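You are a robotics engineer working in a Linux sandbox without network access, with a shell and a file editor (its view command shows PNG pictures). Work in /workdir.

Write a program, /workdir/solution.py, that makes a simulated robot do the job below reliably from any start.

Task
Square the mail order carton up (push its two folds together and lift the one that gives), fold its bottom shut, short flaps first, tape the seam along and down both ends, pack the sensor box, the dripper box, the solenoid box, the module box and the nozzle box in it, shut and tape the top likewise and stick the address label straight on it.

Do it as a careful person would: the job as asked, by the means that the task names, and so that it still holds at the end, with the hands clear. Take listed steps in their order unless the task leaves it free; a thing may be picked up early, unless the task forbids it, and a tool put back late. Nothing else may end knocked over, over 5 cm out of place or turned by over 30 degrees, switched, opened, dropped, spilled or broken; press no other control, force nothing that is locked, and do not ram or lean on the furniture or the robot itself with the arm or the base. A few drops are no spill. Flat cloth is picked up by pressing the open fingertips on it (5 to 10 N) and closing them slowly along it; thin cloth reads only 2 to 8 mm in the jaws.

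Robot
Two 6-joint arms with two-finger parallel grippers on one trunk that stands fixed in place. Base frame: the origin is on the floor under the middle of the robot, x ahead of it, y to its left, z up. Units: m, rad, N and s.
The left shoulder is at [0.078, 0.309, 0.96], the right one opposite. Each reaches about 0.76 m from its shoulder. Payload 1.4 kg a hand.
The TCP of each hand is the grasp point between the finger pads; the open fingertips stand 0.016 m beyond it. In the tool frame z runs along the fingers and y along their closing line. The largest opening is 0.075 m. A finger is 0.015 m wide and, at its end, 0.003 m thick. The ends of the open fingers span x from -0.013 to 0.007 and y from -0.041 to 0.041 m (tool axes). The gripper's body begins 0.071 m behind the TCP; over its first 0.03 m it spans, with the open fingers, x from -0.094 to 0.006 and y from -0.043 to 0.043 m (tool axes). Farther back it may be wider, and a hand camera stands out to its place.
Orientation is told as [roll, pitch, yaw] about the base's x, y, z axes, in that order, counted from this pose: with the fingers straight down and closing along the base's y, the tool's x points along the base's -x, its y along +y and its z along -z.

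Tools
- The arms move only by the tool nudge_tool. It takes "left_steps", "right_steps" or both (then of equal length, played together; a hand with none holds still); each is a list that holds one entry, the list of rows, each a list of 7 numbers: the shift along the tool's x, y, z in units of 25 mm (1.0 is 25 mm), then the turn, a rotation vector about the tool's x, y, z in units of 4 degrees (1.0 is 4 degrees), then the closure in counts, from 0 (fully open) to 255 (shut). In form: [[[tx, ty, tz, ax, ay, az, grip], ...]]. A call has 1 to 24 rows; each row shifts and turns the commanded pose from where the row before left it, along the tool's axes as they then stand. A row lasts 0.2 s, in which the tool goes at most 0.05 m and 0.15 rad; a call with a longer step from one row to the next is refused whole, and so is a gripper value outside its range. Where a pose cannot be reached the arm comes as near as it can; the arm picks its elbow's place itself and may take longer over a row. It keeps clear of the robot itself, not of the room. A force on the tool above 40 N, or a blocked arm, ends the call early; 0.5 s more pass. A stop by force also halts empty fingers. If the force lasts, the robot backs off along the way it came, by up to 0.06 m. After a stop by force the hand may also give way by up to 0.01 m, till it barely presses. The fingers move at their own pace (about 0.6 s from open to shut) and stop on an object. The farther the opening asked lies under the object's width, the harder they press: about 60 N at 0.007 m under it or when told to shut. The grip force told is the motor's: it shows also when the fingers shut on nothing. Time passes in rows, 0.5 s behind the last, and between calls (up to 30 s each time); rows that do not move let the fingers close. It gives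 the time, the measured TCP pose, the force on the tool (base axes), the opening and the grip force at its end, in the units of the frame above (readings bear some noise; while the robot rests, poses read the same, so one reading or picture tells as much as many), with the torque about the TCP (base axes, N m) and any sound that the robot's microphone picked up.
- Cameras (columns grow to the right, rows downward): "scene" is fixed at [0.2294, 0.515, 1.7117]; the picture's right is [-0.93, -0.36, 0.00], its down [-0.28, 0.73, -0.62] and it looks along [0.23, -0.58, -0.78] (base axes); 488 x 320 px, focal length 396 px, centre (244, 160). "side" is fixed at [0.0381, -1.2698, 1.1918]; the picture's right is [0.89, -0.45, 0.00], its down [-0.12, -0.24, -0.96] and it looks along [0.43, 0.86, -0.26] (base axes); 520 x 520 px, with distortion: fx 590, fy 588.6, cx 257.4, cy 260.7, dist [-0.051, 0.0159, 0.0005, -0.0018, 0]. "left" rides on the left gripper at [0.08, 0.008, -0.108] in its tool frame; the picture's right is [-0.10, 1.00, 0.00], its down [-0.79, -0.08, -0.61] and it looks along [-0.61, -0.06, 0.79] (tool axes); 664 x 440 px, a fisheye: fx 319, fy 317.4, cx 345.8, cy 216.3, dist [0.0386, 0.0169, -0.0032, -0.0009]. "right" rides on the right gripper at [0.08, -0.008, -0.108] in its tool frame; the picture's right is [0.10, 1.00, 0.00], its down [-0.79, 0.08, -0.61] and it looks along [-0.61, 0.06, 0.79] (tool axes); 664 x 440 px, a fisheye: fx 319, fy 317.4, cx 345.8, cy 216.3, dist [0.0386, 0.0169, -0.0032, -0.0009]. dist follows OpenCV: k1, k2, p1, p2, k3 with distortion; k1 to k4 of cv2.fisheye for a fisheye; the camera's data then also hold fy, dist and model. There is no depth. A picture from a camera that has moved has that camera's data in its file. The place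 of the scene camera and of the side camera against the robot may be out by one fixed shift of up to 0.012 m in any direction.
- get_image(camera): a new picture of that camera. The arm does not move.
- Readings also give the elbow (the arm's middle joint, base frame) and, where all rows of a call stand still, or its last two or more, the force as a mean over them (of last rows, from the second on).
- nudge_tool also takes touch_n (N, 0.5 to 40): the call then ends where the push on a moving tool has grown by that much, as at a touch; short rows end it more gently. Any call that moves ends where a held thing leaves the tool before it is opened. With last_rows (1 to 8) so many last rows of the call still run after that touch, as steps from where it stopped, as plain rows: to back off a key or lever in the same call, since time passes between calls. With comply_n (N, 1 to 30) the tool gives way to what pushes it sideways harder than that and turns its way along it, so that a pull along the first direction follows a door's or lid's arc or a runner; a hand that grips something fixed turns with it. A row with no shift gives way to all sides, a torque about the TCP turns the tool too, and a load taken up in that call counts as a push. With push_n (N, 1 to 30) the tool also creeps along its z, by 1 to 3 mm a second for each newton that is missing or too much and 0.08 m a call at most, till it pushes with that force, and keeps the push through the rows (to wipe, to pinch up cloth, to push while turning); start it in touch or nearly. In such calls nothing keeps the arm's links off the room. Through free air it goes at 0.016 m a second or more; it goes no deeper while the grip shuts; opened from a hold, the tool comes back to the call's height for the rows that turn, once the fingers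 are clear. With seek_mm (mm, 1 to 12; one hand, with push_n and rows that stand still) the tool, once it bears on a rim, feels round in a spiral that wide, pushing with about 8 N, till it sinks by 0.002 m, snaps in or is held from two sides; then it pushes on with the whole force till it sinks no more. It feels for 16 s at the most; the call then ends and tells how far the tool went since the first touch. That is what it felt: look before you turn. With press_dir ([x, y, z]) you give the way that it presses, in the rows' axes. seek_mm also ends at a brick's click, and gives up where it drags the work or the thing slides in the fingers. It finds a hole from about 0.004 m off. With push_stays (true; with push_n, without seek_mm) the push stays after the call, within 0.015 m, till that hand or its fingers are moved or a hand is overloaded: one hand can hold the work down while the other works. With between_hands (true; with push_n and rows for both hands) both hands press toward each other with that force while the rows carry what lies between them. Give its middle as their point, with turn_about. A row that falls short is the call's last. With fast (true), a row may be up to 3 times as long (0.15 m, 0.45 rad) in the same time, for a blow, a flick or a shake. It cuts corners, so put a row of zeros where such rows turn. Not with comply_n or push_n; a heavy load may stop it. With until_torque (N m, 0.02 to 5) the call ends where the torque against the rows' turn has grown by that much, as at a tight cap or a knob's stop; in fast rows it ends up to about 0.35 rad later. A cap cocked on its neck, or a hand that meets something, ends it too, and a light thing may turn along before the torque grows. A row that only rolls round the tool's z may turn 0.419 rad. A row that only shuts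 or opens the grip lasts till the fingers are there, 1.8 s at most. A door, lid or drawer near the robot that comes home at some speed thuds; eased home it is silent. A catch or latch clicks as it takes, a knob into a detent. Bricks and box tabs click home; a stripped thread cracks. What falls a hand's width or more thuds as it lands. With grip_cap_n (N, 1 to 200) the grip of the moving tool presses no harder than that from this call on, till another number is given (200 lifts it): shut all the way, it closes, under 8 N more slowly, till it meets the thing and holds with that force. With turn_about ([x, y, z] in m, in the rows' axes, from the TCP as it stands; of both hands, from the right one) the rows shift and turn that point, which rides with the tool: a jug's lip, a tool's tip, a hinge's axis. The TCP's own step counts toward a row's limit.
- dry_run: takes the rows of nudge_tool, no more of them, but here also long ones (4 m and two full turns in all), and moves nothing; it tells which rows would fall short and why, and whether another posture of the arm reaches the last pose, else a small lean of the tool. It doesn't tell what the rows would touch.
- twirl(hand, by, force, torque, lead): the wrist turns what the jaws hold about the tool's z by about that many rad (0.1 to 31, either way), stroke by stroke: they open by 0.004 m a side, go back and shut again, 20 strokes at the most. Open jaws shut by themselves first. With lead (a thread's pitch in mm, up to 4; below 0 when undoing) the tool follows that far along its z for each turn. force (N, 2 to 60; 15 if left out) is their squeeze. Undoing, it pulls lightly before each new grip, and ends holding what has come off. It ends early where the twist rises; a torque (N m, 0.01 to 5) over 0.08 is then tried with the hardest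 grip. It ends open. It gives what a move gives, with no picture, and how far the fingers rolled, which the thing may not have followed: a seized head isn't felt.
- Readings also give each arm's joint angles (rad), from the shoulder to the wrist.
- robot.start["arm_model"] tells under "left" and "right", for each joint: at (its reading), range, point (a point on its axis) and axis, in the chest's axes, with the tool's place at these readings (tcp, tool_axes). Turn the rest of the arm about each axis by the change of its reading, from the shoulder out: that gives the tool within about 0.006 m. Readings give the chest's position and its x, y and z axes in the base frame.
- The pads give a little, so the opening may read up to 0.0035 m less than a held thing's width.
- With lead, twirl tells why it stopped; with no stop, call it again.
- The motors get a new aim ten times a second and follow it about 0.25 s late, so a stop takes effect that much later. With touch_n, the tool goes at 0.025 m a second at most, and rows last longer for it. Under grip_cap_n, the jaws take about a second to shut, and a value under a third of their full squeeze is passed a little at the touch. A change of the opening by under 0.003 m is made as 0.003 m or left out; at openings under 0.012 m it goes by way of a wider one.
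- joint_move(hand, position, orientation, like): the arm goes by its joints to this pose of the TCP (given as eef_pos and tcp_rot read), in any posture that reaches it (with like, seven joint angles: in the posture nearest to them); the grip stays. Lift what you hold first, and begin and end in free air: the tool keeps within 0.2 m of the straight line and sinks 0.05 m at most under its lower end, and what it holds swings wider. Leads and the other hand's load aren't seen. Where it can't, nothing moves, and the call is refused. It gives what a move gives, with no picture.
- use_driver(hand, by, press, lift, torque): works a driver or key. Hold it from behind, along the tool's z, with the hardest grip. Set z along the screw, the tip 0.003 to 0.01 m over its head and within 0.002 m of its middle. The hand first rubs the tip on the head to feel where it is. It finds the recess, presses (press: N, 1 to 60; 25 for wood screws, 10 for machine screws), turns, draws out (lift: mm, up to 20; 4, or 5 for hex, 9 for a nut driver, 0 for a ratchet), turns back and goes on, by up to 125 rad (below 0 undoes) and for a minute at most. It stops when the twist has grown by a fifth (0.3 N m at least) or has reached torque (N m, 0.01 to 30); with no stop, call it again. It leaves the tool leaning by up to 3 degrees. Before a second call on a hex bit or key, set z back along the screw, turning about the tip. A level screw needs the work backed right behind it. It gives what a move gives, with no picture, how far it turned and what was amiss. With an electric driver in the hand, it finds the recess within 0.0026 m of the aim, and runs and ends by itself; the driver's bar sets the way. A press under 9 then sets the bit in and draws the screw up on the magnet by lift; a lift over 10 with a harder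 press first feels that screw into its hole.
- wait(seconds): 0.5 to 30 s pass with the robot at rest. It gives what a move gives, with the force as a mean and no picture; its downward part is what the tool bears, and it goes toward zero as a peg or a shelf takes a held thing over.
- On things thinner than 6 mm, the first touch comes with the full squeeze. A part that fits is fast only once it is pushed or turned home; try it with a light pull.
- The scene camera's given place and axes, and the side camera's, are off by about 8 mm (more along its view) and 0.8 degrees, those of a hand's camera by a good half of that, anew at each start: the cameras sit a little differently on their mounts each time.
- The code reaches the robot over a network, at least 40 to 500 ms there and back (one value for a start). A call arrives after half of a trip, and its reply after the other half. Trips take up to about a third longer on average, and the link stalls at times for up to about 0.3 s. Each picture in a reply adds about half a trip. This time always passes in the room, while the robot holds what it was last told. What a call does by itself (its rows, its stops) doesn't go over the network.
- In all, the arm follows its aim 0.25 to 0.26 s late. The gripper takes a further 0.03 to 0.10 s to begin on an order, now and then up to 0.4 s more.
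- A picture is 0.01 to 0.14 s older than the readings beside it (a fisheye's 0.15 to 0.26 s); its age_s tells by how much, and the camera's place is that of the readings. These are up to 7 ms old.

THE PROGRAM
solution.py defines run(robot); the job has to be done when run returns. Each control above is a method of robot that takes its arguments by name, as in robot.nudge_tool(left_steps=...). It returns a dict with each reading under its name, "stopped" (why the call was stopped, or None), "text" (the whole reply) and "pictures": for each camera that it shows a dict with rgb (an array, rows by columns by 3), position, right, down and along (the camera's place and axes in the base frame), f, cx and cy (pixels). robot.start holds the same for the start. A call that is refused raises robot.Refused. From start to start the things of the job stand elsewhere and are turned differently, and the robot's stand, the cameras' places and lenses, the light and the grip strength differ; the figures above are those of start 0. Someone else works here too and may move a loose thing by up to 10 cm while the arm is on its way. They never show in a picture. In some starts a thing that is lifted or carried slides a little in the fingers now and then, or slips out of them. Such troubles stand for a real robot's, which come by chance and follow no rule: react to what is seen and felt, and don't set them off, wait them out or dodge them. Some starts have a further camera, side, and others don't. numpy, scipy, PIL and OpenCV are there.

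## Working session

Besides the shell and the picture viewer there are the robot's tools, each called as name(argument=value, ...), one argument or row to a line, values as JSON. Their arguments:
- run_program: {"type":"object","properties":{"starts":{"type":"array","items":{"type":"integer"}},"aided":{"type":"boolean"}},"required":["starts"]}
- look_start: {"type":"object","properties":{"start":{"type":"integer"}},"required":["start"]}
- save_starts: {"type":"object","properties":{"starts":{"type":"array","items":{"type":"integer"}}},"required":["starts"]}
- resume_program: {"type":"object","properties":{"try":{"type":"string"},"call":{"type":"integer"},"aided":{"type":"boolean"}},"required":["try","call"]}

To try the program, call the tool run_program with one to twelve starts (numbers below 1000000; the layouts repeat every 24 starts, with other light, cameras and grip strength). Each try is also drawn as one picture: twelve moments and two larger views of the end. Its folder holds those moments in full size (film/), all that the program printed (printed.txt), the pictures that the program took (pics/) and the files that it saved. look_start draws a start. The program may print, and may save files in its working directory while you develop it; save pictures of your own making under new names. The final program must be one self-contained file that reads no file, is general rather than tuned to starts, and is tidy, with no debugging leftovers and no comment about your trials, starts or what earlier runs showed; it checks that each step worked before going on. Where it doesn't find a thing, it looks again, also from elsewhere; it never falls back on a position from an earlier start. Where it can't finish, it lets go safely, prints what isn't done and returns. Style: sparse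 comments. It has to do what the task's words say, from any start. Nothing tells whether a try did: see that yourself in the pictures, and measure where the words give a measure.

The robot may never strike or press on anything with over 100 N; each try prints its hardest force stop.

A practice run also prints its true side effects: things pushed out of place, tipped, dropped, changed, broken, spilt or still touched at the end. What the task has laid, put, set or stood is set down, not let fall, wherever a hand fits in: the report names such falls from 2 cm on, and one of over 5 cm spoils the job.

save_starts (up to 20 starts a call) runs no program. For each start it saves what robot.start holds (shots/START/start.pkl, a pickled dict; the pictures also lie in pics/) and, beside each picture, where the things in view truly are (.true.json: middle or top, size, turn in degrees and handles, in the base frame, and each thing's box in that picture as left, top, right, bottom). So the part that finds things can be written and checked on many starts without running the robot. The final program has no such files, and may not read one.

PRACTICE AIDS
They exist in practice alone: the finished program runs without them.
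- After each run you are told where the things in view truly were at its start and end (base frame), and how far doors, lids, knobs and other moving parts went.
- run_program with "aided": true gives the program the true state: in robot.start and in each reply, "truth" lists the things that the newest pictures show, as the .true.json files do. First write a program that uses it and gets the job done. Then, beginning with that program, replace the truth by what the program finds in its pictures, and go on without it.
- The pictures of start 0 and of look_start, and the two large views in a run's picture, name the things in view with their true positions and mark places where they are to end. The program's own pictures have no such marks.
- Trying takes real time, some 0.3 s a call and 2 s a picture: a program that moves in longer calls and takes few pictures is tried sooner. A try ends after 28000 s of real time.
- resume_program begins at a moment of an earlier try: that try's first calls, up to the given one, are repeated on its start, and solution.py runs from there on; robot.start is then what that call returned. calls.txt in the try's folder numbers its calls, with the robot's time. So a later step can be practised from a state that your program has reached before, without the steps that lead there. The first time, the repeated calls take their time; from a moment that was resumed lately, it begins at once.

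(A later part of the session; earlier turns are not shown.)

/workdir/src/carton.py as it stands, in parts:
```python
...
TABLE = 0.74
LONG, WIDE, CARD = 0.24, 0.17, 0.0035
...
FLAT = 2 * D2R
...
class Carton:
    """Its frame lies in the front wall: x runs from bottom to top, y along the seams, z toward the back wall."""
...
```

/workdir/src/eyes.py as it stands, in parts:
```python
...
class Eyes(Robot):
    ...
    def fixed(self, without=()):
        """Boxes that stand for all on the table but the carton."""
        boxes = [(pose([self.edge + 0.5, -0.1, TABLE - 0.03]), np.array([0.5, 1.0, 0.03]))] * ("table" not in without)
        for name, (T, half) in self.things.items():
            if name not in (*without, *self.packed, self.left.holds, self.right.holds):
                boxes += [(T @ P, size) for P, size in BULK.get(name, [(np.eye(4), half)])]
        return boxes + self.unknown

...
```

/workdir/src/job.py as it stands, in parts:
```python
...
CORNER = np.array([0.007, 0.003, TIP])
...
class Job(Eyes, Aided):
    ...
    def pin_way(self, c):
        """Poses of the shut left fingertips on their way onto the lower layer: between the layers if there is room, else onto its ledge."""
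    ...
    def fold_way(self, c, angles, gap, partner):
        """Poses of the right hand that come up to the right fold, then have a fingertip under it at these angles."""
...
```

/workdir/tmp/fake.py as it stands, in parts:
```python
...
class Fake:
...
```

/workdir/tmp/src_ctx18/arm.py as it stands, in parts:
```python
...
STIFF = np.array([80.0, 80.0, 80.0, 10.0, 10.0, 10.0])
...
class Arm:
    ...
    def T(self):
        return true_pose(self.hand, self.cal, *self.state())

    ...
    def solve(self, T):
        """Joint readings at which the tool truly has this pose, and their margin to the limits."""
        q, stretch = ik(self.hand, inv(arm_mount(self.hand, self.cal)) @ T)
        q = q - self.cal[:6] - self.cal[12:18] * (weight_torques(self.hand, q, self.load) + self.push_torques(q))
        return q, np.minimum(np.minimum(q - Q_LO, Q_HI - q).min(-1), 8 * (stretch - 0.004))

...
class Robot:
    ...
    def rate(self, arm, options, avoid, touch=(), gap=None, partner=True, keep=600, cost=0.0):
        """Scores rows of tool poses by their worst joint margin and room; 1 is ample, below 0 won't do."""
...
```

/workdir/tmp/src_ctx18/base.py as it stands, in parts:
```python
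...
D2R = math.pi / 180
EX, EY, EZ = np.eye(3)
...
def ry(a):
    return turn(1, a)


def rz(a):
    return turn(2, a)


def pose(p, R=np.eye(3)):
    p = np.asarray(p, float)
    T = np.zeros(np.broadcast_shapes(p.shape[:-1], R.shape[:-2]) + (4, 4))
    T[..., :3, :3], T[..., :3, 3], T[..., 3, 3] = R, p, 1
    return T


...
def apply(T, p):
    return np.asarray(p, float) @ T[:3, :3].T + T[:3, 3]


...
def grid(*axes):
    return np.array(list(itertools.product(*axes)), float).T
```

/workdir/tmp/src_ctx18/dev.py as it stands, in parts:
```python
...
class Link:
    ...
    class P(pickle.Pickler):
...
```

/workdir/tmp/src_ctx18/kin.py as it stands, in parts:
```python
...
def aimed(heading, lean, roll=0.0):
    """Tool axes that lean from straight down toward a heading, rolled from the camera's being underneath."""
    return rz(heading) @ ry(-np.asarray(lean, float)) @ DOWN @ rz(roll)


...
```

```bash
cd /workdir; cat src/arm.py
```

```text
# ---------------------------------------------------------------- arms
LEADS = np.array([[0.0] * 6, [0.006, 0.025, 0.017, 0.022, 0.018, 0.016], [-0.006, -0.028, -0.027, -0.023, -0.018, -0.016]])
FINE = np.array([0.0015, 0.0015, 0.002, 0.003, 0.004, 0.006])
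STIFF = np.array([80.0, 80.0, 80.0, 10.0, 10.0, 10.0])
# calibration: joint zeros, camera mount, sag per N m, gear play, arm mount
CAL_MEAN = np.r_[np.zeros(12), 0, 0.0004, 0.0004, 0.008, 0.012, 0, -0.003, -0.001, -0.0006, -0.0013, -0.0017, -0.0015,
                 0, 0, -0.003, -0.002, -0.015, 0]
CAL_SIGMA = np.r_[0.008, 0.02, 0.025, 0.05, 0.035, 0.06, [0.003] * 3, [0.005] * 3, 1e-4, 0.0008, 0.001, 0.002, 0.003,
                  1e-4, [0.0007] * 6, [0.012] * 2, 0.005, 0.004, 0.008, 0.002]
# spheres (x, y, z, radius) that fill a finger, counted from its pad, and the rest of the hand
FINGER = np.array([[0, 0.002, 0.012, 0.004], [-0.003, 0.003, -0.002, 0.007], [-0.008, 0.006, -0.02, 0.011],
                   [-0.014, 0.008, -0.037, 0.014], [-0.009, 0.011, -0.055, 0.014], [-0.036, 0.008, -0.052, 0.015],
                   [-0.06, 0.006, -0.058, 0.012], [-0.084, 0.004, -0.061, 0.010]])
FINGER_HULL = np.array([[x, y * w, -0.074] for x, w in ((0.005, 0.024), (-0.094, 0.01)) for y in (-1, 1)])
PALM = np.array([[x, y, -0.083, 0.02] for x in (-0.012, -0.044, -0.076) for y in (-0.026, 0.026)]
                + [[-0.044, 0, z, 0.033] for z in (-0.11, -0.14, -0.172)]
                + [[0.01, 0, -0.13, 0.01], [0.045, 0, -0.128, 0.01], [0.088, 0, -0.122, 0.02]])
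TRUNK = [(pose([0.045, 0, 0.865]), np.array([0.13, 0.425, 0.045])), (pose([-0.04, 0, 1.3]), np.array([0.05, 0.05, 0.45]))]


def camera_mount(hand):
    s = SIDE[hand]
    along = unit([-0.609, -0.0595 * s, 0.791])
    return pose([0.0797, 0.0083 * s, -0.108], frame(along, x=[-0.0975 * s, 0.9952, 0.0005]))


def load_torques(points, axes, at, force):
    return (np.cross(axes, at[..., None, :] - points) * force).sum(-1)


def weight_torques(hand, q, load=None):
    """Joint torques from the arm's own weight and from a held load (mass, place in the tool's frame)."""
    pts, axes, T = chain(hand, q)
    p1, p2, p3, p4 = np.moveaxis(pts, -2, 0)[1:5]
    parts = [(1, (p1 + p2) / 2, 1.0), (2, p2 * 0.55 + p3 * 0.45, 1.0), (3, (p3 + p4) / 2, 0.45), (4, p4, 0.4),
             (5, p4 + T[..., :3, 2] * 0.07, 0.65)]
    if load:
        parts.append((5, T[..., :3, 3] + T[..., :3, :3] @ load[1], load[0]))
    return sum(load_torques(pts, axes, p, -9.81 * m * EZ) * (np.arange(6) <= j) for j, p, m in parts)


def arm_mount(hand, cal):
    base = pose([0.06, 0.3 * SIDE[hand], 0.92])
    return base @ small(cal[24:30]) @ inv(base)


def true_pose(hand, cal, q, tau, play):
    return arm_mount(hand, cal) @ fk(hand, q + cal[:6] + cal[12:18] * tau + cal[18:24] * play)


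class Arm:
    def __init__(self, hand):
        self.hand, self.side = hand, SIDE[hand]
        self.base = np.array([0.06, 0.3 * self.side, 0.96])
        self.cal = CAL_MEAN.copy()
        self.grip, self.gap = 0.0, 0.075
        self.load = self.push = self.holds = self.held = None
        self.point = TIP * EZ
        self.q = self.q_cmd = self.wanted = self.goal = None
        self.synced = False
        self.play, self.way = np.zeros(6), np.zeros(6, int)
        self.leads = LEADS.copy()
        self.force = np.zeros(3)

    def read(self, reply):
        q = joints_of(self.hand, reply[self.hand + "_joint angles"])
        if self.q is not None:
            self.play = np.clip(self.play + (q - self.q) / 0.004, -1, 1)
        self.q = q
        self.gap = reply[self.hand + "_finger_gap"]
        self.force = np.array(reply[self.hand + "_contact_force"])

    def state(self):
        return self.q, weight_torques(self.hand, self.q, self.load) + self.push_torques(self.q), self.play

    def push_torques(self, q):
        if self.push is None:
            return 0.0
        pts, axes, T = chain(self.hand, q)
        return load_torques(pts, axes, T[..., :3, 3] + T[..., :3, :3] @ self.point, -self.push)

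    def at(self, q):
        return true_pose(self.hand, self.cal, q, weight_torques(self.hand, q, self.load), 0.0)

    @property
    def T(self):
        return true_pose(self.hand, self.cal, *self.state())

    @property
    def tip(self):
        return apply(self.T, self.point)

    @property
    def mount(self):
        return camera_mount(self.hand) @ small(self.cal[6:12])

    def release(self):
        self.load = self.holds = self.held = None

    def heading(self, p):
        return math.atan2(p[1] - self.base[1], p[0] - self.base[0])

    def solve(self, T):
        """Joint readings at which the tool truly has this pose, and their margin to the limits."""
        q, stretch = ik(self.hand, inv(arm_mount(self.hand, self.cal)) @ T)
        q = q - self.cal[:6] - self.cal[12:18] * (weight_torques(self.hand, q, self.load) + self.push_torques(q))
        return q, np.minimum(np.minimum(q - Q_LO, Q_HI - q).min(-1), 8 * (stretch - 0.004))

    def body(self, q, gap=None):
        """Centres and radii of spheres that fill the arm and what it holds; the fingertips come first."""
        pts, axes, T = chain(self.hand, q + self.cal[:6] + self.cal[12:18] * weight_torques(self.hand, q, self.load))
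        finger = FINGER + [0, (self.gap if gap is None else gap) / 2, 0, 0]
        local = [np.stack([finger, finger * [1, -1, 1, 1]], 1).reshape(-1, 4), PALM]
        local = np.vstack(local + ([] if self.held is None else [self.held]))
        p1, p2, p3, p4 = np.moveaxis(pts, -2, 0)[1:5]
        knee = p2 + FORE_UP * unit(np.cross(p3 - p2, axes[..., 1, :]))
        links = [(p4 - 0.062 * axes[..., 4, :], 0.042), (p3, 0.046), (p2, 0.056), (knee, 0.046)]
        links += [(p3 + (knee - p3) * t, 0.032) for t in (0.2, 0.4, 0.6, 0.8)]
        links += [(p1 + (p2 - p1) * t, 0.045) for t in (0.25, 0.5, 0.75)]
        centres = np.concatenate([local[:, :3] @ np.swapaxes(T[..., :3, :3], -1, -2) + T[..., None, :3, 3],
                                  np.stack([p for p, _ in links], -2)], -2)
        return apply(arm_mount(self.hand, self.cal), centres), np.r_[local[:, 3], [r for _, r in links]]

    def sag(self, q):
        return (weight_torques(self.hand, q, self.load) - weight_torques(self.hand, q) + self.push_torques(q)) / STIFF

    def commands(self, qs):
        """Motor aims that lead the wanted joint path by the friction's lag and by the give under load and push."""
        qs = np.array(qs)
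        leads, here = [], self.q
        for q in qs:
            moves = np.abs(q - here) > FINE
            self.way = np.where(moves, np.sign(q - here), self.way).astype(int)
            here = np.where(moves, q, here)
            leads.append(self.leads[self.way, np.arange(6)])
        self.wanted = qs[-1]
        return np.clip(qs + leads - self.sag(qs), Q_LO + 0.005, Q_HI - 0.005)

    def learn(self, gain):
        """Corrects the leads by what a move through free air has left over."""
        self.leads[self.way, np.arange(6)] += gain * np.clip(self.wanted - self.q, -0.02, 0.02)
        self.leads = np.clip(self.leads, LEADS - 0.025, LEADS + 0.025)

    @property
    def astray(self):
        return bool(np.any(np.array(apart(fk(self.hand, self.wanted), fk(self.hand, self.q))) > [0.017, 0.06]))

    @property
    def miss(self):
        return norm(apply(self.T, self.point) - apply(self.goal, self.point))


def closure(gap):
    return float(np.clip(255 * (1 - gap / 0.075), 0, 255))


def between_joints(a, b, t):
    return a + (b - a) * t


def box_distance(points, boxes):
    """Signed distance from points to the nearest of the boxes, given as pairs of pose and half sizes."""
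    nearest = np.full(points.shape[:-1], 1.0)
    for T, half in boxes:
        d = np.abs((points - T[:3, 3]) @ T[:3, :3]) - half
        nearest = np.minimum(nearest, norm(np.maximum(d, 0)) + np.minimum(d.max(-1), 0))
    return nearest


class Robot:
    """Moves both arms along paths of true tool poses."""

    def __init__(self, link):
        self.link = link
        self.left, self.right = Arm("left"), Arm("right")
        self.arms = (self.left, self.right)
        self.rng = np.random.default_rng(0)
        self.heard = set()
        self.read(link.start)

    def other(self, arm):
        return self.right if arm is self.left else self.left

    def read(self, reply):
        for arm in self.arms:
            arm.read(reply)
        self.heard.update(re.findall(r"\b(?:rip|snap|thud)\b", reply.get("text", "")))
        return reply

    def sync(self, arm):
        """Sets the motors' aim to where the arm is."""
        arm.push, arm.wanted = None, np.clip(arm.q, Q_LO + 0.01, Q_HI - 0.01)
        T = fk(arm.hand, arm.wanted - arm.sag(arm.wanted))
        angles = Rot.from_matrix(T[:3, :3] @ DOWN).as_euler("xyz")
        try:
            self.read(self.link.joint_move(hand=arm.hand, position=T[:3, 3].tolist(), orientation=angles.tolist()))
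            arm.q_cmd, arm.synced = ik(arm.hand, T)[0], True
        except self.link.Refused:
            print('   sync refused')  #dev
            arm.q_cmd, arm.synced = arm.q, False
        arm.goal = arm.T

    def play(self, paths, hold=1, grips=None):
        """Plays joint paths of equal length, one entry a row."""
        aims = {arm: np.vstack([arm.q_cmd, arm.commands(qs)]) for arm, qs in paths.items()}
        count = len(next(iter(aims.values())))
        parts = np.ones(count - 1)
        for arm, qs in aims.items():
            T = fk(arm.hand, qs)
            D = inv(T[:-1]) @ T[1:]
            parts = np.maximum(parts, np.ceil(np.maximum(norm(D[:, :3, 3]) / 0.044, norm(logr(D[:, :3, :3])) / 0.13)))
        at = np.r_[np.concatenate([i + np.arange(n) / n for i, n in enumerate(parts)]), [count - 1] * (hold + 1)]
        rows = {}
        for arm, qs in aims.items():
            aims[arm] = np.array([np.interp(at, np.arange(count), joint) for joint in qs.T]).T
            T = fk(arm.hand, aims[arm])
            D = inv(T[:-1]) @ T[1:]
            rows[arm] = np.c_[D[:, :3, 3] / 0.025, logr(D[:, :3, :3]) / (4 * D2R), np.full(len(D), arm.grip)]
            if grips and arm in grips:
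                rows[arm][-hold - 2:, 6] = arm.grip = closure(grips[arm])
        for k in range(0, len(at) - 1, 24):
            reply = self.read(self.link.nudge_tool(**{a.hand + "_steps": [rows[a][k:k + 24].tolist()] for a in rows}))
            for arm in rows:
                arm.q_cmd = aims[arm][k + 1:k + 25][-1]
            if reply["stopped"] or "short" in reply["text"]:
                print("stopped:", reply["stopped"], [l[:200] for l in reply["text"].split("\n") if "short" in l], [(a.hand, a.q.round(2), a.force) for a in rows])  #dev
                for arm in self.arms:
                    self.sync(arm)
                raise Failed("a move was stopped")

    def follow(self, ways, speed=0.12, hold=1, grips=None):
        """Moves through tool poses on straight lines; two hands go through their lists in step."""
        ways = {arm: [arm.goal, *np.reshape(w, (-1, 4, 4))] for arm, w in ways.items()}
        poses = {arm: [] for arm in ways}
        for i in range(1, max(len(w) for w in ways.values())):
            legs = {arm: (w[min(i, len(w)) - 1], w[min(i, len(w) - 1)]) for arm, w in ways.items()}
            n = max(1, *(math.ceil(max(d, a / 4) / speed / 0.2 - 0.1) for d, a in (apart(*g) for g in legs.values())))
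            for arm, (A, B) in legs.items():
                poses[arm] += [between(A, B, (k + 1) / n) for k in range(n)]
        paths = {}
        for arm, w in poses.items():
            paths[arm], margin = arm.solve(np.array(w))
            if margin.min() < -0.2:
                raise Failed("a pose is out of the %s arm's reach" % arm.hand)
            if margin.min() < 0: print('   reach', arm.hand, margin.min().round(2), paths[arm][margin.argmin()])  #dev
        for arm, w in ways.items():
            arm.goal = w[-1]
        return self.play(paths, hold, grips)

    def creep(self, ways, speed):
        """Goes through tool poses one by one, and makes up at each for what the fingertips were off by at the last."""
        offs = {arm: np.zeros(3) for arm in ways}
        for poses in zip(*ways.values()):
            self.follow({arm: pose(offs[arm]) @ T for arm, T in zip(ways, poses)}, speed, hold=2)
            print('      creep', *[((arm.tip - apply(T, arm.point)) * 1e3).round().astype(int) for arm, T in zip(ways, poses)])  #dev
            for arm, T in zip(ways, poses):
                offs[arm] = np.clip(offs[arm] + 0.6 * (apply(T, arm.point) - arm.tip), -0.015, 0.015)

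    def settle(self, *arms, hold=2):
        """Takes up what is left between the tools and their goals."""
        return self.play({arm: [arm.solve(arm.goal)[0]] for arm in arms}, hold)

    def realign(self, arm):
        """Clears what the motors' aim has strayed by."""
        print('   astray', self.link.n, arm.hand, np.round(apart(fk(arm.hand, arm.wanted), fk(arm.hand, arm.q)), 3), arm.wanted - arm.q, arm.force)  #dev
        goal = arm.goal
        self.sync(arm)
        arm.goal = goal

    def refine(self, *arms, within=0.0015):
        """Brings tools that touch nothing close to their goals."""
        for _ in range(3):
            arms = [arm for arm in arms if arm.miss > within]
            if not arms:
                break
            for arm in arms:
                if arm.astray:
                    self.realign(arm)
                else:
                    arm.learn(0.8)
            self.settle(*arms, hold=1)

    def jaws(self, gaps, **options):
        for arm, gap in gaps.items():
            arm.grip = closure(gap)
        self.read(self.link.nudge_tool(**{a.hand + "_steps": [[[0.0] * 6 + [a.grip]] * 2] for a in gaps}, **options))

    def rooms(self, arm, q, avoid, touch=(), gap=None, partner=True):
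        """Room between each sphere of the arm and the boxes to avoid, those that its fingertips may touch, and the other arm."""
        centres, radii = arm.body(q, gap)
        far = box_distance(centres, avoid)
        if len(avoid):
            hand = centres[..., :-11, :]
            own = np.minimum(norm(hand - arm.base + 0.01 * EZ) - 0.078, norm(hand[..., None, :] - centres[..., None, -3:, :]).min(-1) - 0.04)
            far[..., :-11] = np.minimum(far[..., :-11], own)
            far[..., :-3] = np.minimum(far[..., :-3], box_distance(centres[..., :-3, :], TRUNK))
        far[..., 4:] = np.minimum(far[..., 4:], box_distance(centres[..., 4:, :], touch) + 0.006)
        if partner is not False:
            other = self.other(arm)
            spots, size = other.body(other.q if partner is True else partner)
            d = (centres ** 2).sum(-1)[..., None] + (spots ** 2).sum(-1) - 2 * centres @ spots.T
            far = np.minimum(far, (np.sqrt(np.maximum(d, 0)) - size).min(-1) - 0.01)
        return far - radii

    def clearance(self, arm, q, avoid, touch=(), gap=None, partner=True):
        return self.rooms(arm, q, avoid, touch, gap, partner).min(-1)

    def rate(self, arm, options, avoid, touch=(), gap=None, partner=True, keep=600, cost=0.0):
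        """Scores rows of tool poses by their worst joint margin and room; 1 is ample, below 0 won't do."""
        q, margin = arm.solve(options)
        score = np.minimum(margin.min(-1) / 0.2, 1)
        best = np.argsort(cost - score)[:keep]
        best = best[score[best] > -0.5]
        room = np.full(len(score), -9.0)
        room[best] = self.clearance(arm, q[best], avoid, touch, gap, partner).min(-1) / 0.015
        return np.where(score > -0.5, np.minimum(score, room), score - 9)

    def choose(self, arm, options, avoid, touch=(), gap=None, partner=True, cost=0.0, what="a move"):
        score = self.rate(arm, options, avoid, touch, gap, partner, cost=cost)
        k = np.argmax(score + 2 * np.minimum(score - 0.1, 0) - cost - 10 * (score < -0.3))
        if score[k] < 0.6: print('   tight', what, arm.hand, score[k].round(2), arm.solve(options[k])[1].min().round(2))  #dev
        if score[k] < -0.3:
            raise Failed("the %s arm has no posture for %s" % (arm.hand, what))
        return k

    def thread(self, arm, options, avoid, touch, gap, partner=None, cost=0.0, what="a move"):
        """Picks one tool pose for each waypoint, so that all have room and each lies near the one before."""
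        layers = []
        for k, poses in enumerate(options):
            score = self.rate(arm, poses[:, None], avoid[k], touch[k], gap, False if partner is None else partner[k], 900)
            price = np.broadcast_to(cost, options.shape[:2])[k] + 2 * (1 - score) ** 2
            best = np.argsort(price)[:400]
            q, total, back = arm.solve(poses[best])[0], price[best], None
            if layers:
                step = ((q[:, None] - layers[-1][1]) ** 2).sum(-1)
                sums = layers[-1][2] + 2 * step + 4 * step ** 2
                total, back = total + sums.min(1), sums.argmin(1)
            layers.append((best, q, total, back, score[best]))
        i, way, worst = layers[-1][2].argmin(), [], 1.0
        for poses, (best, _, _, back, score) in zip(options[::-1], layers[::-1]):
            way.append(poses[best[i]])
            worst, i = min(worst, score[i]), i if back is None else back[i]
        if worst < 0.3: print('   tight', what, arm.hand, round(worst, 2))  #dev
        if worst < -0.4:
            raise Failed("the %s arm has no posture for %s" % (arm.hand, what))
        return np.array(way[::-1])

    def route(self, arm, end, avoid, gap):
        """Joint waypoints to the end that keep clear of things, from two trees grown toward each other."""
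        ends = np.array([arm.q, end])
        own = self.rooms(arm, ends, avoid, gap=gap)
        if own[1].min() < -0.008:
            raise Failed("the %s arm's place is taken" % arm.hand)

        def advance(a, b):
            qs = a + (b - a) * np.linspace(0, 1, 3 + int(np.abs(b - a).max() / 0.05))[:, None]
            near = np.abs(qs[:, None] - ends).max(-1)[..., None]
            need = np.minimum(room, (np.minimum(own, room) - 0.003 + 0.05 * near).min(1))
            blocked = np.flatnonzero(np.any(self.rooms(arm, qs, avoid, gap=gap) < need, 1))
            return (b, True) if not len(blocked) else (qs[max(0, blocked[0] - 2)], False)

        def extend(tree, q):
            parent = min(tree, key=lambda node: norm(node[-1] - q))
            q, arrived = advance(parent[-1], q)
            if arrived or norm(q - parent[-1]) > 0.05:
                tree.append(parent + [q])
                return tree[-1], arrived
            return parent, False

        for room in (0.025, 0.016, 0.009, 0.003):
            if advance(*ends)[1]:
                return [end]
            trees = [[[q]] for q in ends]
            for i in range(300):
                side = i % 2
                q = between_joints(ends[side], ends[1 - side], self.rng.random() ** 2)
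                q = q + self.rng.normal(size=6) * [0.3, 0.4, 0.4, 0.4, 0.3, 0.3] + [0, -0.3, 0, 0, 0, 0]
                first = extend(trees[side], np.clip(q, Q_LO + 0.1, Q_HI - 0.1))[0]
                second, met = extend(trees[1 - side], first[-1])
                if met:
                    path = (first + second[-2::-1])[::1 - 2 * side]
                    for _ in range(40):
                        (j, s), (k, t) = (divmod(x, 1) for x in np.sort(self.rng.random(2)) * (len(path) - 1))
                        j, k = int(j), int(k)
                        a, b = between_joints(*path[j:j + 2], s), between_joints(*path[k:k + 2], t)
                        if k > j and advance(a, b)[1]:
                            path = path[:j + 1] + [a, b] + path[k + 1:]
                    return path[1:]
        raise Failed("the %s arm finds no free way" % arm.hand)

    def go(self, arm, T, avoid, gap=None, hold=1):
        """Moves to a tool pose by the joints, round whatever is in the way, the slower the nearer."""
        if arm.astray:
            self.realign(arm)
        end = np.clip(arm.solve(T)[0], Q_LO + 0.02, Q_HI - 0.02)
        early = gap is not None and self.clearance(arm, arm.q, avoid, gap=gap) > 0.008
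        corners = np.array([arm.q] + self.route(arm, end, avoid, gap if early else arm.gap))
        if early:
            arm.grip = closure(gap)
        path = np.vstack([*(np.linspace(a, b, 1 + int(norm(b - a) / 0.04), endpoint=False) for a, b in zip(corners, corners[1:])), end])
        pace = np.clip(0.04 + 2.2 * self.clearance(arm, path[1:], avoid), 0.06, 0.14)
        rows = np.r_[0, np.cumsum(np.abs(np.diff(path, axis=0)).max(-1) / pace + 1e-6)]
        at = np.linspace(0, rows[-1], math.ceil(rows[-1]) + 1)[1:]
        arm.goal = T
        self.play({arm: np.array([np.interp(at, rows, joint) for joint in path.T]).T}, hold, None if gap is None else {arm: gap})
        if arm.astray:
            self.realign(arm)
            self.settle(arm)
```

```bash
cd /workdir; ./mk.sh exp24.py; cat tmp/replay.py; cat src/dev.py | head -100; grep -n "def aimed" -A6 src/base.py; grep -n "def fixed" -A14 src/eyes.py; for s in 25 46; do grep -n "plan\|^flat\|^==\|^Couldn" runs/091_start$s/log.txt | cut -c1-130 | head -24; done
```

```text
# re-plans a step offline from a checkpoint and prints the room along each played path
import sys; sys.path.insert(0,'/workdir/tmp')
from fake import *
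from builtins import print as P
NM=['tip']*4+['fing']*12+['palm']*6+['body']*3+['cam']*3
def revive(run,s,name,cls=None):
    b=ck(run,s,name); b.__class__=cls or Replay; f=Fake(0); b.link=Link(f,int(name))
    for a in b.arms: f.q[a.hand]=a.q.copy(); f.gap[a.hand]=a.gap; a.q_cmd=a.q.copy(); a.leads=0*a.leads
    return b
class Replay(Ideal):
    def play(b,paths,hold=1,grips=None):
        for arm,qs in paths.items():
            qs=np.vstack([arm.q,qs]); c,r=arm.body(qs); d=box_distance(c,b.carton.boxes())-r
            k=d.argmin(1); names=NM+['held']*(len(r)-39)+['link']*11
            P(' ',b.link.n,arm.hand,'gap %.3f'%arm.gap,'room',' '.join('%d%s'%(d[i,j]*1e3,names[j][0]) for i,j in enumerate(k)))
        return super().play(paths,hold,grips)
    def confirm(b,*a): raise Failed('confirm')
if __name__=='__main__':
    os.makedirs('/workdir/tmp/rp',exist_ok=True)
    for spec in sys.argv[1:]:
        os.chdir('/workdir'); b=revive(*[int(x) for x in spec.split(':')[:2]],spec.split(':')[2]); os.chdir('/workdir/tmp/rp'); open('log.txt','w')
        w,m,*a=b.next_step(); P(spec,w)
        try: m(*a)
        except Failed as e: P('  ',e)


import pickle, os, time
np.set_printoptions(precision=3, suppress=True, linewidth=200)
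import builtins
def print(*a):
    with open('log.txt', 'a') as f: builtins.print(*a, file=f)
class Link:
    def __init__(self, robot, n=0):
        self.robot, self.n, self.start, self.Refused = robot, n, robot.start, robot.Refused
        self.truth, self.fresh, self.t, self.known = {}, {}, 0, set(); self.aided = 'truth' in robot.start
        self.note(robot.start)
    def note(self, r):
        for t in r.get('truth', []) or []:
            self.truth[t['name'].replace('mail order ', '')] = self.fresh[t['name'].replace('mail order ', '')] = t
    def __getattr__(self, name):
        def call(**kw):
            r = getattr(self.robot, name)(**kw)
            self.n += 1; self.last = r; self.t = r.get('time_s', self.t)
            if name == 'get_image': self.note(r)
            else: self.fresh = {}
            for line in r['text'].split('\n'):
                key = ''.join(ch for ch in line if ch.isalpha())[:40]
                if 'heard' in line: print('      [%d] %s' % (self.n, line))
                elif key not in self.known and not line.startswith(('left_', 'right_', 'chest', 'time_s')) and name != 'get_image': self.known.add(key); print('      [%d] TEXT %s' % (self.n, line[:250]))
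            return r
        return call

def save(b, name):
    d = {k: v for k, v in b.__dict__.items() if k not in ('link', 'last_fit')}
    pickle.dump((b.link.n, pack(d), b.link.truth), open('ck_%s.pkl' % name, 'wb'))
def pack(d):
    import io
    class P(pickle.Pickler):
        def reducer_override(self, o):
            if type(o).__name__ in ('Arm', 'Carton', 'View'): return (dict, ([('_cls', type(o).__name__)] + list(o.__dict__.items()),))
            return NotImplemented
    f = io.BytesIO(); P(f).dump(d); return f.getvalue()
def unpack(o, memo):
    if isinstance(o, dict) and '_cls' in o:
        if id(o) not in memo:
            x = memo[id(o)] = object.__new__(globals()[o['_cls']]); x.__dict__.update({k: unpack(v, memo) for k, v in o.items() if k != '_cls'})
        return memo[id(o)]
    if isinstance(o, dict): return {k: unpack(v, memo) for k, v in o.items()}
    if isinstance(o, (list, tuple)): return type(o)(unpack(v, memo) for v in o)
    return o
def upgrade(b):
    taped = b.__dict__.pop('taped', None); fresh = Job(type('L', (), {'start': pickle.load(open('/workdir/shots/0/start.pkl', 'rb'))}))
    if taped is not None and b.carton: b.carton = Carton(b.carton.T, b.carton.shear, b.carton.flaps, taped)
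    for k, v in vars(fresh).items(): b.__dict__.setdefault(k, v)
    for a, f in zip(b.arms, fresh.arms):
        for k, v in vars(f).items(): a.__dict__.setdefault(k, v)
def load(robot, run, start, name):
    n, d, truth = pickle.load(open('/workdir/runs/%03d_start%d/ck_%s.pkl' % (run, start, name), 'rb'))
    b = Job.__new__(Job); b.__dict__.update(unpack(pickle.loads(d), {}))
    upgrade(b); b.link = Link(robot, n); b.link.truth = {**truth, **b.link.truth}
    return b
def guarded(b):
    import traceback
    try: b.work()
    except Exception: print(traceback.format_exc())
    print('END t %.0f cpu %.0f taped %d packed %d gun %d label %d' % (b.link.t, time.process_time(), b.taped, len(b.packed), b.gun_home, b.labelled))
def pics(b,tag,cams=('side',)):
    for c in cams:
        r=b.link.get_image(camera=c); cv2.imwrite('%s_%s.png'%(tag,c),r['pictures'][c]['rgb'][...,::-1])
def errs(b):
    for a in b.arms:
        if a.hand[0] in getattr(b, 'shown', 'lr'): print('     ', a.hand[0], 'err mm', ((a.T - a.goal)[:3, 3] * 1e3).round(0), 'deg', (logr(a.T[:3, :3] @ a.goal[:3, :3].T) / D2R).round(0), 'F', a.force, 'gap', a.gap)
def felt(a):
    pts, axes, T = chain(a.hand, a.q)
    J = np.cross(axes, apply(T, a.point) - pts)
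    tau = STIFF * (a.q_cmd - a.leads[a.way, np.arange(6)] - a.q) - (weight_torques(a.hand, a.q, a.load) - weight_torques(a.hand, a.q)) * -1
    w = np.array([1, .5, .6, 3, 4, 4.])
    return np.linalg.lstsq(J * w[:, None], tau * w, rcond=None)[0]
def peek(b,arm,target,eye_dir,dist,tag):
    """points the hand's camera at a target from a direction"""
    d=unit(eye_dir); roll,j1,j2=grid(np.arange(-180,180,15)*D2R,(-0.3,0,0.3),(-0.5,-0.25,0))
    up=np.array([-d[1],d[0],0.]); C=pose(np.array(target)+d*dist,frame(-d,x=up)@rz(roll)@ry(j1)@rx(j2))
    T=C@inv(arm.mount); k=b.choose(arm,T[:,None],b.everything(),cost=abs(j1)+abs(j2))
    b.reach(arm,T[k]); r=b.link.get_image(camera=arm.hand); cv2.imwrite(tag+'.png',r['pictures'][arm.hand]['rgb'][...,::-1])

def record(b,shot,pic,spheres,reply):
    p={k:v for k,v in pic.items() if k!='rgb'}; c=b.carton
    d=dict(n=b.link.n,t=b.link.t,name=shot.name,pic=p,png=cv2.imencode('.png',pic['rgb'])[1],T=shot.T,spheres=spheres,tint=shot.tint,truth=reply.get('truth'),
           tag=getattr(b,'tag',''),carton=c and (c.T,c.shear,c.flaps.copy()),states={a.hand:a.state() for a in b.arms},goals={a.hand:a.goal for a in b.arms},tools={a.hand:a.T for a in b.arms},things=dict(b.things),holds=[a.holds for a in b.arms],grasp=getattr(b,'grasp',None),gaps=[a.gap for a in b.arms])
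    with open('shots.pkl','ab') as f: pickle.dump(d,f)

def aim_of(arm, reply):
    pts, axes, T = chain(arm.hand, arm.q)
    tau = (np.cross(axes, T[:3, 3] - pts) * reply[arm.hand + '_contact_force']).sum(-1) + axes @ reply[arm.hand + '_moment']
    return arm.q - tau / STIFF
def resume(robot, options):
    """loads the checkpoint whose joint readings fit"""
    def off(o):
        b = load(robot, *o); return sum(norm(a.q - joints_of(a.hand, robot.start[a.hand + '_joint angles'])) for a in b.arms)
    return load(robot, *min(options, key=off))
68:    def fixed(self, without=()):
69-        """Boxes that stand for all on the table but the carton."""
70-        boxes = [(pose([self.edge + 0.5, -0.1, TABLE - 0.03]), np.array([0.5, 1.0, 0.03]))] * ("table" not in without)
71-        for name, (T, half) in self.things.items():
72-            if name not in (*without, *self.packed, self.left.holds, self.right.holds):
73-                boxes += [(T @ P, size) for P, size in BULK.get(name, [(np.eye(4), half)])]
74-        return boxes + self.unknown
75-
76-    def everything(self, without=()):
77-        return self.fixed(without) + (self.carton.boxes() if self.carton else [])
78-
79-    def reach(self, arm, T, gap=None, hold=1):
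80-        self.go(arm, T, self.everything(), gap, hold)
81-
82-    def hides(self, arm, q, target, size):
44:   plan 0.55 -0.25 -15.0 room [0.011]
46:flat [ 0.478 -0.204] -0.04 0.04 -20.0
53:   plan 0.564 -0.231 -19.0 room [0.005]
55:flat [ 0.479 -0.22 ] 0.0 0.05 -24.0
63:   plan 0.57 -0.233 -19.0 room [0.003]
80:   plan 0.573 -0.263 -23.0 room [0.011]
82:flat [ 0.597 -0.207] -0.06 0.0 0.0
84:Couldn't push the flat carton into reach: the left arm has no posture for pushing the flat carton
87:   plan 0.573 -0.264 -23.0 room [0.011]
89:flat [ 0.597 -0.209] -0.06 0.0 0.0
91:Couldn't push the flat carton into reach: the left arm has no posture for pushing the flat carton
94:   plan 0.573 -0.264 -23.0 room [0.011]
96:flat [ 0.597 -0.209] -0.06 0.0 0.0
98:Couldn't push the flat carton into reach: the left arm has no posture for pushing the flat carton
101:   plan 0.572 -0.263 -23.0 room [0.011]
103:flat [ 0.596 -0.208] -0.06 0.0 0.0
105:Couldn't push the flat carton into reach: the left arm has no posture for pushing the flat carton
108:   plan 0.573 -0.263 -23.0 room [0.011]
110:flat [ 0.596 -0.208] -0.06 0.0 0.0
112:Couldn't push the flat carton into reach: the left arm has no posture for pushing the flat carton
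115:   plan 0.571 -0.263 -23.0 room [0.011]
117:flat [ 0.595 -0.208] -0.06 0.0 0.0
119:Couldn't push the flat carton into reach: the left arm has no posture for pushing the flat carton
122:   plan 0.571 -0.263 -23.0 room [0.011]
32:Couldn't make room: a move was stopped
56:   plan 0.521 -0.264 11.0 room [0.019]
58:flat [ 0.497 -0.268] 0.0 0.03 4.0
64:   plan 0.522 -0.26 12.0 room [0.022]
83:   plan 0.533 -0.239 10.0 room [-0.001]
100:   plan 0.544 -0.22 9.0 room [-0.011]
117:   plan 0.626 -0.126 -14.0 room [-0.003]
119:flat [ 0.555 -0.2  ] 0.08 0.05 -20.0
128:   plan 0.625 -0.118 -16.0 room [-0.005]
130:flat [ 0.53  -0.111] 0.0 0.06 -24.0
139:   plan 0.634 -0.14 -10.0 room [-0.001]
141:flat [ 0.574 -0.076] -0.06 0.04 -12.0
149:   plan 0.633 -0.136 -10.0 room [-0.001]
151:flat [ 0.575 -0.132] 0.0 0.04 -12.0
159:   plan 0.627 -0.131 -11.0 room [-0.006]
161:flat [ 0.579 -0.127] 0.0 0.03 -12.0
170:   plan 0.617 -0.123 -13.0 room [-0.01]
172:flat [ 0.57  -0.117] 0.0 0.03 -12.0
186:Couldn't push the flat carton into reach: the carton isn't found
192:Couldn't look things over: the carton isn't found
198:Couldn't look things over: the carton isn't found
204:Couldn't look things over: the carton isn't found
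210:   plan 0.536 -0.245 -20.0 room [0.007]
212:flat [ 0.55  -0.032] -0.2 0.1 8.0
```

```bash
cd /workdir; grep -n "def aimed" -A6 src/*.py; sed -n 1,80p tmp/fake.py; grep -n "def opening_step" -A48 src/job.py; sed -n 1,35p runs/091_start46/log.txt | cut -c1-200
```

```text
src/kin.py:62:def aimed(heading, lean, roll=0.0):
src/kin.py-63-    """Tool axes that lean from straight down toward a heading, rolled from the camera's being underneath."""
src/kin.py-64-    return rz(heading) @ ry(-np.asarray(lean, float)) @ DOWN @ rz(roll)
src/kin.py-65-
src/kin.py-66-
src/kin.py-67-def tip_pose(tip, R):
src/kin.py-68-    return pose(np.asarray(tip, float) - TIP * R[..., 2], R)
# offline stand-in: ideal arms, things are where the program believes
import sys,json,glob,os; sys.path.insert(0,'/workdir/tmp')
from vis import *
import solution
class Fake:
    class Refused(Exception): pass
    def __init__(self,s=0):
        self.start=pickle.load(open(f'/workdir/shots/{s}/start.pkl','rb')); self.start.pop('truth',None)
        self.q={h:joints_of(h,self.start[h+'_joint angles']) for h in SIDE}; self.gap={h:0.075 for h in SIDE}; self.t=0; self.stop=0
    def reply(self):
        r={'stopped':None,'text':'','time_s':self.t}
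        for h,q in self.q.items():
            s=-SIDE[h]; r[h+'_joint angles']=[s*q[0],q[1],0,q[2]+math.pi/2,q[3]+math.pi/2,s*q[4]+math.pi/2,s*q[5]]
            r[h+'_finger_gap']=self.gap[h]; r[h+'_contact_force']=[0,0,0]
        return r
    def joint_move(self,**k): return self.reply()
    def wait(self,**k): return self.reply()
    def nudge_tool(self,**k):
        for h in SIDE:
            if h+'_steps' in k:
                T=fk(h,self.q[h])
                for r in k[h+'_steps'][0]: T=T@pose(np.array(r[:3])*0.025,rotv(np.array(r[3:6])*4*D2R)); self.gap[h]=max(0.075*(1-r[6]/255),self.stop if r[6]==255 and (k.get('grip_cap_n') or self.gap[h]==self.stop) else 0)
                self.q[h]=ik(h,T)[0]; n=len(k[h+'_steps'][0])
        self.t+=0.2*n+0.9
        return self.reply()
class Ideal(Job):
    def setup(b,s):
        os.chdir('/workdir'); T=truth(s); sh=list(start_shots(s).values()); os.makedirs(f'/workdir/tmp/fk{s}',exist_ok=True); os.chdir(f'/workdir/tmp/fk{s}'); open('log.txt','w')
        b.carton=Carton(true_carton(T)); b.calibrated=True; b.unknown=[]
        for a in b.arms: a.leads=0*a.leads; b.sync(a)
        for n,v in BOXES.items():
            t=T.get(n+' box'); b.things[n]=(pose(t['centre'],rz(t['yaw']*D2R)),np.array(v[1])/2) if t else find_box(sh,n,*AREAS[n])[:2]
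        t=T['address label']; b.things['feeder']=pose(t['centre'],rz((t['yaw']+90)*D2R)),np.zeros(3)
        b.things['gun']=find_gun(sh,*(AREAS['gun'] if s!=13 else ((0.58,-0.53),0.08)))[:2]; P,h,share=find_board(sh,*AREAS['board'])
        b.things['board']=(P if share>0.4 else pose([0.8,-0.3,TABLE])),h
        b.edge=find_edge(sh,grid((0,),np.linspace(-0.75,0.3,40),(TABLE,)).T,EX,np.arange(0.15,0.5,0.01)); r=-find_edge(sh,grid(np.linspace(0.4,0.75,20),(0,),(TABLE,)).T,-EY,np.arange(-0.8,-0.25,0.01)); b.rims=r-1.4,r
        solution.print('edge',b.edge,r,'gun',b.things['gun'][0][:2,3],'board',P[:2,3],share)
    def shoot(b,*c): return [None]
    def seek(b,name,shots=()): pass
    def glance(b,arm,name): b.link.robot.stop=0.02 if name=='gun' else 2*b.things[name][1][1]; return np.eye(4)
    def pinch(b,arm,f): b.link.robot.stop=0; super().pinch(arm,f)
    def take_label(b): b.link.robot.stop=0; super().take_label()
    def confirm(b,*a): pass
    def see_carton(b,*arms): b.look(b.carton.middle[:3,3]+0.04*EZ*b.carton.stands,0.38,arms)
    def aid_step(b,words): solution.print('[%d %.0fs] == %s'%(b.link.n,b.link.t,words))
    def roll(b,S,along,up,tilt,push=(0,0),speed=0.04):
        b.follow({b.right:b.rolling(S,along,up,tilt)},speed); end=LONG/2+CARD; b.heard|={'rip'}
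        return along+0.02*(0.003<up<0.01 and along<-end),up-0.02*(along>end+0.005)
    def check_gun(b):
        gun=b.right.T@inv(b.grasp); b.view_along(b.left, apply(gun, HANDLE[0][:3, 3]), gun[:3, :3] @ [0, 0.92, 0.4], (0.2, 0.25, 0.3), (0, 15, 30), 'looking at the tape gun')
    def tape_shows(b): return True
    def is_gone(b,*a): return False
    def aid_note(b,*a): pass
solution.LEADS[:]=0; solution.STIFF[:]=1e9
if __name__=='__main__':
    for s in map(int,sys.argv[1:]):
        b=Ideal(Link(Fake(s))); b.setup(s); guarded(b); L=open('log.txt').read().split('\n')
        builtins.print(s,L[-2],*[l for l in L if l.startswith(("Couldn","Gave",'  File')) or 'Error' in l][:6],sep='\n   ',flush=True)
1053:    def opening_step(self):
1054-        c = self.carton
1055-        if not self.cleared:
1056-            return "make room", self.clear_work_zone
1057-        if c.shear < 20 * D2R and any(plan := self.flat_plan()):
1058-            return "push the flat carton into reach", self.place_flat, *plan
1059-        if not c.stands and c.shear < 70 * D2R:
1060-            return "square the carton up", self.square
1061-        return "stand the carton up", self.stand_up, 0, (0.455, -0.12, -62 * D2R)
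1062-
1063-    def closing_step(self, end):
1064-        flaps, name = self.carton.flaps[end] / D2R, ("bottom", "top")[end]
1065-        place = TAPING if end or flaps[1::2].min() > 78 or flaps[::2].max() > 15 else SHORT_FLAPS
1066-        if self.long_flaps_shut and flaps[::2].min() > 38:
1067-            return ("tape the " + name, self.tape) if self.can_tape() else ("slide the carton round", self.herd, self.foot_frame(), TAPING)
1068-        if not self.stands_at(place, 1 + 2 * (flaps.max() > 15 and (end or place is SHORT_FLAPS))) and flaps[::2].max() < 15:
1069-            return "slide the carton to close the " + name, self.slide_carton, place
1070-        if flaps[::2].max() < 15 and flaps[1::2].min() < 78:
1071-            for wall in (1, 3):
1072-                if flaps[wall] < 15:
1073-                    return "bend a short %s flap" % name, self.break_crease, wall
1074-            return "fold the short %s flaps" % name, (self.shut_short_flaps, self.latch_short_flaps)[end]
1075-        for wall in (0, 2):
1076-            if flaps[wall] < 15:
1077-                return "bend a long %s flap" % name, self.break_crease, wall
1078-        return "fold the long %s flaps" % name, self.shut_long_flaps
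1079-
1080-    def next_step(self):
1081-        """What is to be done now, going by the state of things: words, a method and its arguments."""
1082-        c = self.carton
1083-        if self.unsure:
1084-            return "look things over", self.recover
1085-        for arm in self.arms:
1086-            if arm.holds == "gun":
1087-                return "lay the tape gun down", self.put_gun, self.gun_spot
1088-            if arm.holds in BOXES:
1089-                return "set the %s box down" % arm.holds, self.set_down, arm
1090-        if self.given_up:
1091-            return None if self.gun_home or self.gun_spot is None else ("put the tape gun back", self.return_gun)
1092-        if not self.calibrated:
1093-            return "find the flat carton", self.calibrate
1094-        if self.unknown:
1095-            return "find the things on the table", self.survey
1096-        for name in SLOTS:
1097-            P, half = self.things[name]
1098-            if name not in self.packed and P[2, 3] > TABLE + half[::2].min() + 0.004:
1099-                return "lay the %s box flat" % name, self.restage, name
1100-        if self.taped < 2 and not self.gun_is_ready():
1101-            return "turn the tape gun round", self.stage_gun
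[0 0s] == find the flat carton
      [2] TEXT left joints allow a turn about the tool's z of: [2.094, -2.094]
      [4] TEXT right joints allow a turn about the tool's z of: [2.094, -2.094]
[63 106s] == find the things on the table
  [73] board 0.45 [ 0.817 -0.412]
  [76] board 0.73 [ 0.82  -0.413]
  [76] seek feeder [ 0.706 -0.074  0.815] | share 0.81 err 2 mm 0 deg
  [76] seek gun [ 0.564 -0.692  0.769] | share 0.78 err 0 mm 1 deg
  [76] seek sensor [0.389 0.049 0.76 ] | share 0.62 err 2 mm 0 deg
  [76] seek dripper [0.479 0.036 0.757] | share 0.77 err 2 mm 0 deg
  [76] seek solenoid [0.475 0.162 0.76 ] | share 0.86 err 3 mm 1 deg
  [76] seek module [ 0.539 -0.092  0.756] | share 0.65 err 0 mm 1 deg
  [76] seek nozzle [ 0.408 -0.071  0.755] | share 0.75 err 1 mm 0 deg
[76 124s] == turn the tape gun round
move gun [ 0.42 -0.7 ] 9.999999999999998 tilt 40.0 askew [0. 0. 0.] 2.0 1.7139122424252033
  [81] glance gun [ 0.564 -0.692  0.769] | share 0.89 err 2 mm 1 deg moved 0
gun gap 0.0218
  [96] seek gun [ 0.418 -0.7    0.769] | share 0.96 err 1 mm 0 deg
[96 152s] == make room
restage sensor left 1.0 [0. 0.]
  [100] glance sensor [0.389 0.049 0.76 ] | share 1.09 err 5 mm 0 deg moved 2
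took sensor 0.0489 [1.4 0.2 3.4]
   to [0.34 0.3 ]
  [106] carry  sensor off [-4.  1.  3.]
  [111] seek sensor [0.341 0.3   0.76 ] | share 1.09 err 7 mm 1 deg
restage dripper left 1.0 [0. 0.]
  [114] glance dripper [0.479 0.036 0.757] | share 1.09 err 4 mm 0 deg moved 2
took dripper 0.0471 [-1.7  1.2  1.9]
   to [0.515 0.3  ]
      [118] TEXT stopped in row 10 (left hand): the held thing left the tool; the commanded pose is now the measured one
stopped: stopped in row 10 (left hand): the held thing left the tool; the commanded pose is now the measured one [] [('left', array([-0.27,  0.98, -0.58, -0.46,  0.03, -0.74]), array([-0.1, -0.2, -0.4
Couldn't make room: a move was stopped
[120 191s] == look things over
  [126] see lies 0.507 -0.351 yaw 7 sh 2 fl [0 0 0 0] [0 0 0 0] | share 0.92 err 1 mm 0.1 deg sh 0 [0 0 0 0]
   astray 129 right [0.018 0.059] [-0.015 -0.009  0.047  0.022 -0.003 -0.003] [-9.  -3.3 -2.8]
```

```bash
cd /workdir; cat > tmp/fmap.py <<'E'
import sys; sys.path.insert(0,'/workdir/tmp')
from fake import *
from builtins import print as P
solution.STIFF[:]=[80,80,80,10,10,10]
class M(Ideal):
    def choose(b,arm,options,avoid,touch=(),gap=None,partner=True,cost=0.0,what=''):
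        s=b.rate(arm,options,avoid,touch,gap,partner,cost=cost,keep=60); k=np.argmax(s+2*np.minimum(s-0.1,0)-cost-10*(s<-0.3)); b.sc.append(s[k]); b.cost.append(np.broadcast_to(cost,s.shape)[k]); return k
os.chdir('/workdir/tmp/rp')
b=M(Link(Fake(0))); b.edge=0.25; b.unknown=[]; b.things={}
def sc(x,y,yaw):
    b.sc=[]; b.cost=[]; L,R=b.arms
    for sh,gap,top,n in ((FLAT,0.075,38,5),(12*D2R,0,135,9)):
        c=Carton(pose([x,y,TABLE+CARD/2],rz(yaw*D2R)),sh); L.point,R.point=CORNER,CORNER-0.0405*(gap>0)*EY
        pin=b.pin_way(c)
        if gap:
            psi,lean=grid((30,35,40,45,50),(45,50,55))*D2R
            o=pose(apply(pin[-1],CORNER),c.T[:3,:3]@ry(-3*D2R)@aimed(psi-math.pi/2,lean))@pose(-CORNER)
            b.choose(L,o[:,None],[],b.fixed(),0,False)
        b.fold_way(c,np.linspace(sh,top*D2R,n),gap,L.solve(pin[-1])[0])
    return np.array(b.sc)
for yaw in map(int,sys.argv[1:]):
    P('yaw',yaw,'  y:',*['%5.2f'%y for y in np.arange(-0.36,-0.07,0.03)])
    for x in np.arange(0.42,0.65,0.03):
        row=[sc(x,y,yaw) for y in np.arange(-0.36,-0.07,0.03)]
        P('   x %.2f   '%x,*['%4.1f%s'%(max(r.min(),-9),'esfpF'[r.argmin()]) for r in row])
E
time python3 tmp/fmap.py -45 -30 -15 0 12
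```

```text
yaw -45   y: -0.36 -0.33 -0.30 -0.27 -0.24 -0.21 -0.18 -0.15 -0.12 -0.09
   x 0.42     0.0e  0.9e  1.0e  1.0e  1.0e  1.0f  0.9f  0.5f -0.0f -9.0F
   x 0.45    -9.0e  0.1e  1.0e  1.0e  1.0e  0.9f  0.8f  0.3f -0.3f -0.3F
   x 0.48    -9.0e -9.0e  0.1e  1.0e  1.0e  0.7f  0.1f  0.1f -0.3f -0.0f
   x 0.51    -9.0e -9.0e -9.0e  0.2e  1.0e  1.0f  0.4f  0.1f  0.0f  0.3F
   x 0.54    -9.0e -9.0e -9.0e -9.0e  0.1e  1.0e  0.8f  0.4f  0.6f  0.5f
   x 0.57    -9.0e -9.0e -9.0e -9.0e -9.0e  0.1e  1.0e  0.9f  0.8f  1.0e
   x 0.60    -9.0e -9.0e -9.0e -9.0e -9.0e -9.0e  0.1e  0.9e  1.0e  1.0e
   x 0.63    -9.0e -9.0e -9.0e -9.0e -9.0e -9.0e -9.0e  0.0e  0.7e  1.0e
yaw -30   y: -0.36 -0.33 -0.30 -0.27 -0.24 -0.21 -0.18 -0.15 -0.12 -0.09
   x 0.42     0.7e  1.0e  1.0e  1.0e  1.0e  1.0e  1.0e  1.0e  1.0e  0.9f
   x 0.45     0.1e  0.9e  1.0e  1.0e  1.0e  1.0e  1.0e  1.0e  1.0e  0.6f
   x 0.48    -0.3e  0.4e  1.0e  1.0e  1.0e  1.0e  1.0e  1.0e  1.0e  1.0f
   x 0.51    -9.0e -0.2e  0.5e  1.0e  1.0e  1.0e  1.0e  1.0e  1.0e  1.0e
   x 0.54    -9.0e -9.0e -0.1e  0.5e  1.0e  1.0e  1.0e  1.0e  1.0e  1.0e
   x 0.57    -9.0e -9.0e -9.0e -0.3e  0.4e  1.0e  1.0e  1.0e  1.0e  1.0e
   x 0.60    -9.0e -9.0e -9.0e -9.0e -9.0e  0.0e  0.7e  1.0e  1.0e  1.0e
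   x 0.63    -9.0e -9.0e -9.0e -9.0e -9.0e -9.0e -0.4e  0.2e  0.9e  1.0e
yaw -15   y: -0.36 -0.33 -0.30 -0.27 -0.24 -0.21 -0.18 -0.15 -0.12 -0.09
   x 0.42     0.5e  1.0F  1.0e  1.0e  1.0e  1.0e  1.0e  1.0e  1.0e  1.0e
   x 0.45     0.0e  0.9e  1.0e  1.0e  1.0e  1.0e  1.0e  1.0e  1.0e  1.0e
   x 0.48    -0.2e  0.4e  1.0e  1.0e  1.0e  1.0e  1.0e  1.0e  1.0e  1.0e
   x 0.51    -0.8e  0.0e  0.8s  1.0e  1.0e  1.0e  1.0e  1.0e  1.0e  1.0e
   x 0.54    -9.0e -0.9e  0.1e  0.9e  1.0e  1.0e  1.0e  1.0e  1.0e  1.0e
   x 0.57    -9.0e -9.0e -0.3e  0.2e  0.9e  1.0e  1.0e  1.0e  1.0e  1.0e
   x 0.60    -9.0e -9.0e -9.0e -0.3e  0.2e  0.9e  1.0e  1.0e  1.0e  1.0e
   x 0.63    -9.0e -9.0e -9.0e -9.0e -0.4e  0.1e  0.8e  1.0e  1.0e  1.0e
yaw 0   y: -0.36 -0.33 -0.30 -0.27 -0.24 -0.21 -0.18 -0.15 -0.12 -0.09
   x 0.42    -0.3s -0.1p  0.8p  0.9F  0.9F  1.0e  1.0e  1.0e  1.0e  1.0e
   x 0.45    -9.0s -0.2p  0.8p  0.9F  1.0e  1.0e  1.0e  1.0e  1.0e  1.0e
   x 0.48    -9.0s -0.2p  0.5s  1.0e  0.8F  1.0e  1.0e  1.0e  1.0e  1.0e
   x 0.51    -9.0s -0.4s  0.0s  0.6F  1.0e  0.8F  1.0e  1.0e  1.0e  1.0e
   x 0.54    -9.0s -9.0s -0.2p  0.5e  0.2F  1.0e  0.8F  1.0e  1.0e  1.0e
   x 0.57    -9.0s -9.0s -0.8e -0.1s  0.2F  0.1F  0.9F  0.8F  1.0e  1.0e
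   x 0.60    -9.0s -9.0s -9.0s -0.4e  0.0e  0.2F  0.1F  1.0e  0.8F  1.0F
   x 0.63    -9.0s -9.0s -9.0s -9.0e -0.3e -0.2F -0.3F  0.1F  0.5F  0.8F
yaw 12   y: -0.36 -0.33 -0.30 -0.27 -0.24 -0.21 -0.18 -0.15 -0.12 -0.09
   x 0.42    -9.0s -9.0s -0.2p  0.5p  1.0e  1.0e  0.8F  1.0e  1.0e  1.0e
   x 0.45    -9.0s -9.0s -0.2p  0.2p  0.7F  1.0F  1.0e  0.8F  1.0e  1.0e
   x 0.48    -9.0s -9.0s -0.3s -0.1p  0.4F  0.2F  1.0F  1.0e  0.8F  1.0e
   x 0.51    -9.0s -9.0s -9.0s -0.2p  0.4p  0.4F  0.3F  0.2F  1.0e  0.8F
   x 0.54    -9.0s -9.0s -9.0s -0.2p  0.3F  0.1F  0.3F  0.2F  0.2F  1.0e
   x 0.57    -9.0s -9.0s -9.0s -9.0s -0.2p -0.5F -0.2F -0.2F -0.2F  0.3F
   x 0.60    -9.0s -9.0s -9.0F -9.0F -9.0F -0.5F -0.5F -0.2F -0.2F -0.2F
   x 0.63    -9.0s -9.0F -9.0F -9.0F -9.0F -9.0F -1.2F -1.0F -0.9F -0.2F
real	0m23.508s
user	0m21.685s
sys	0m1.734s
```

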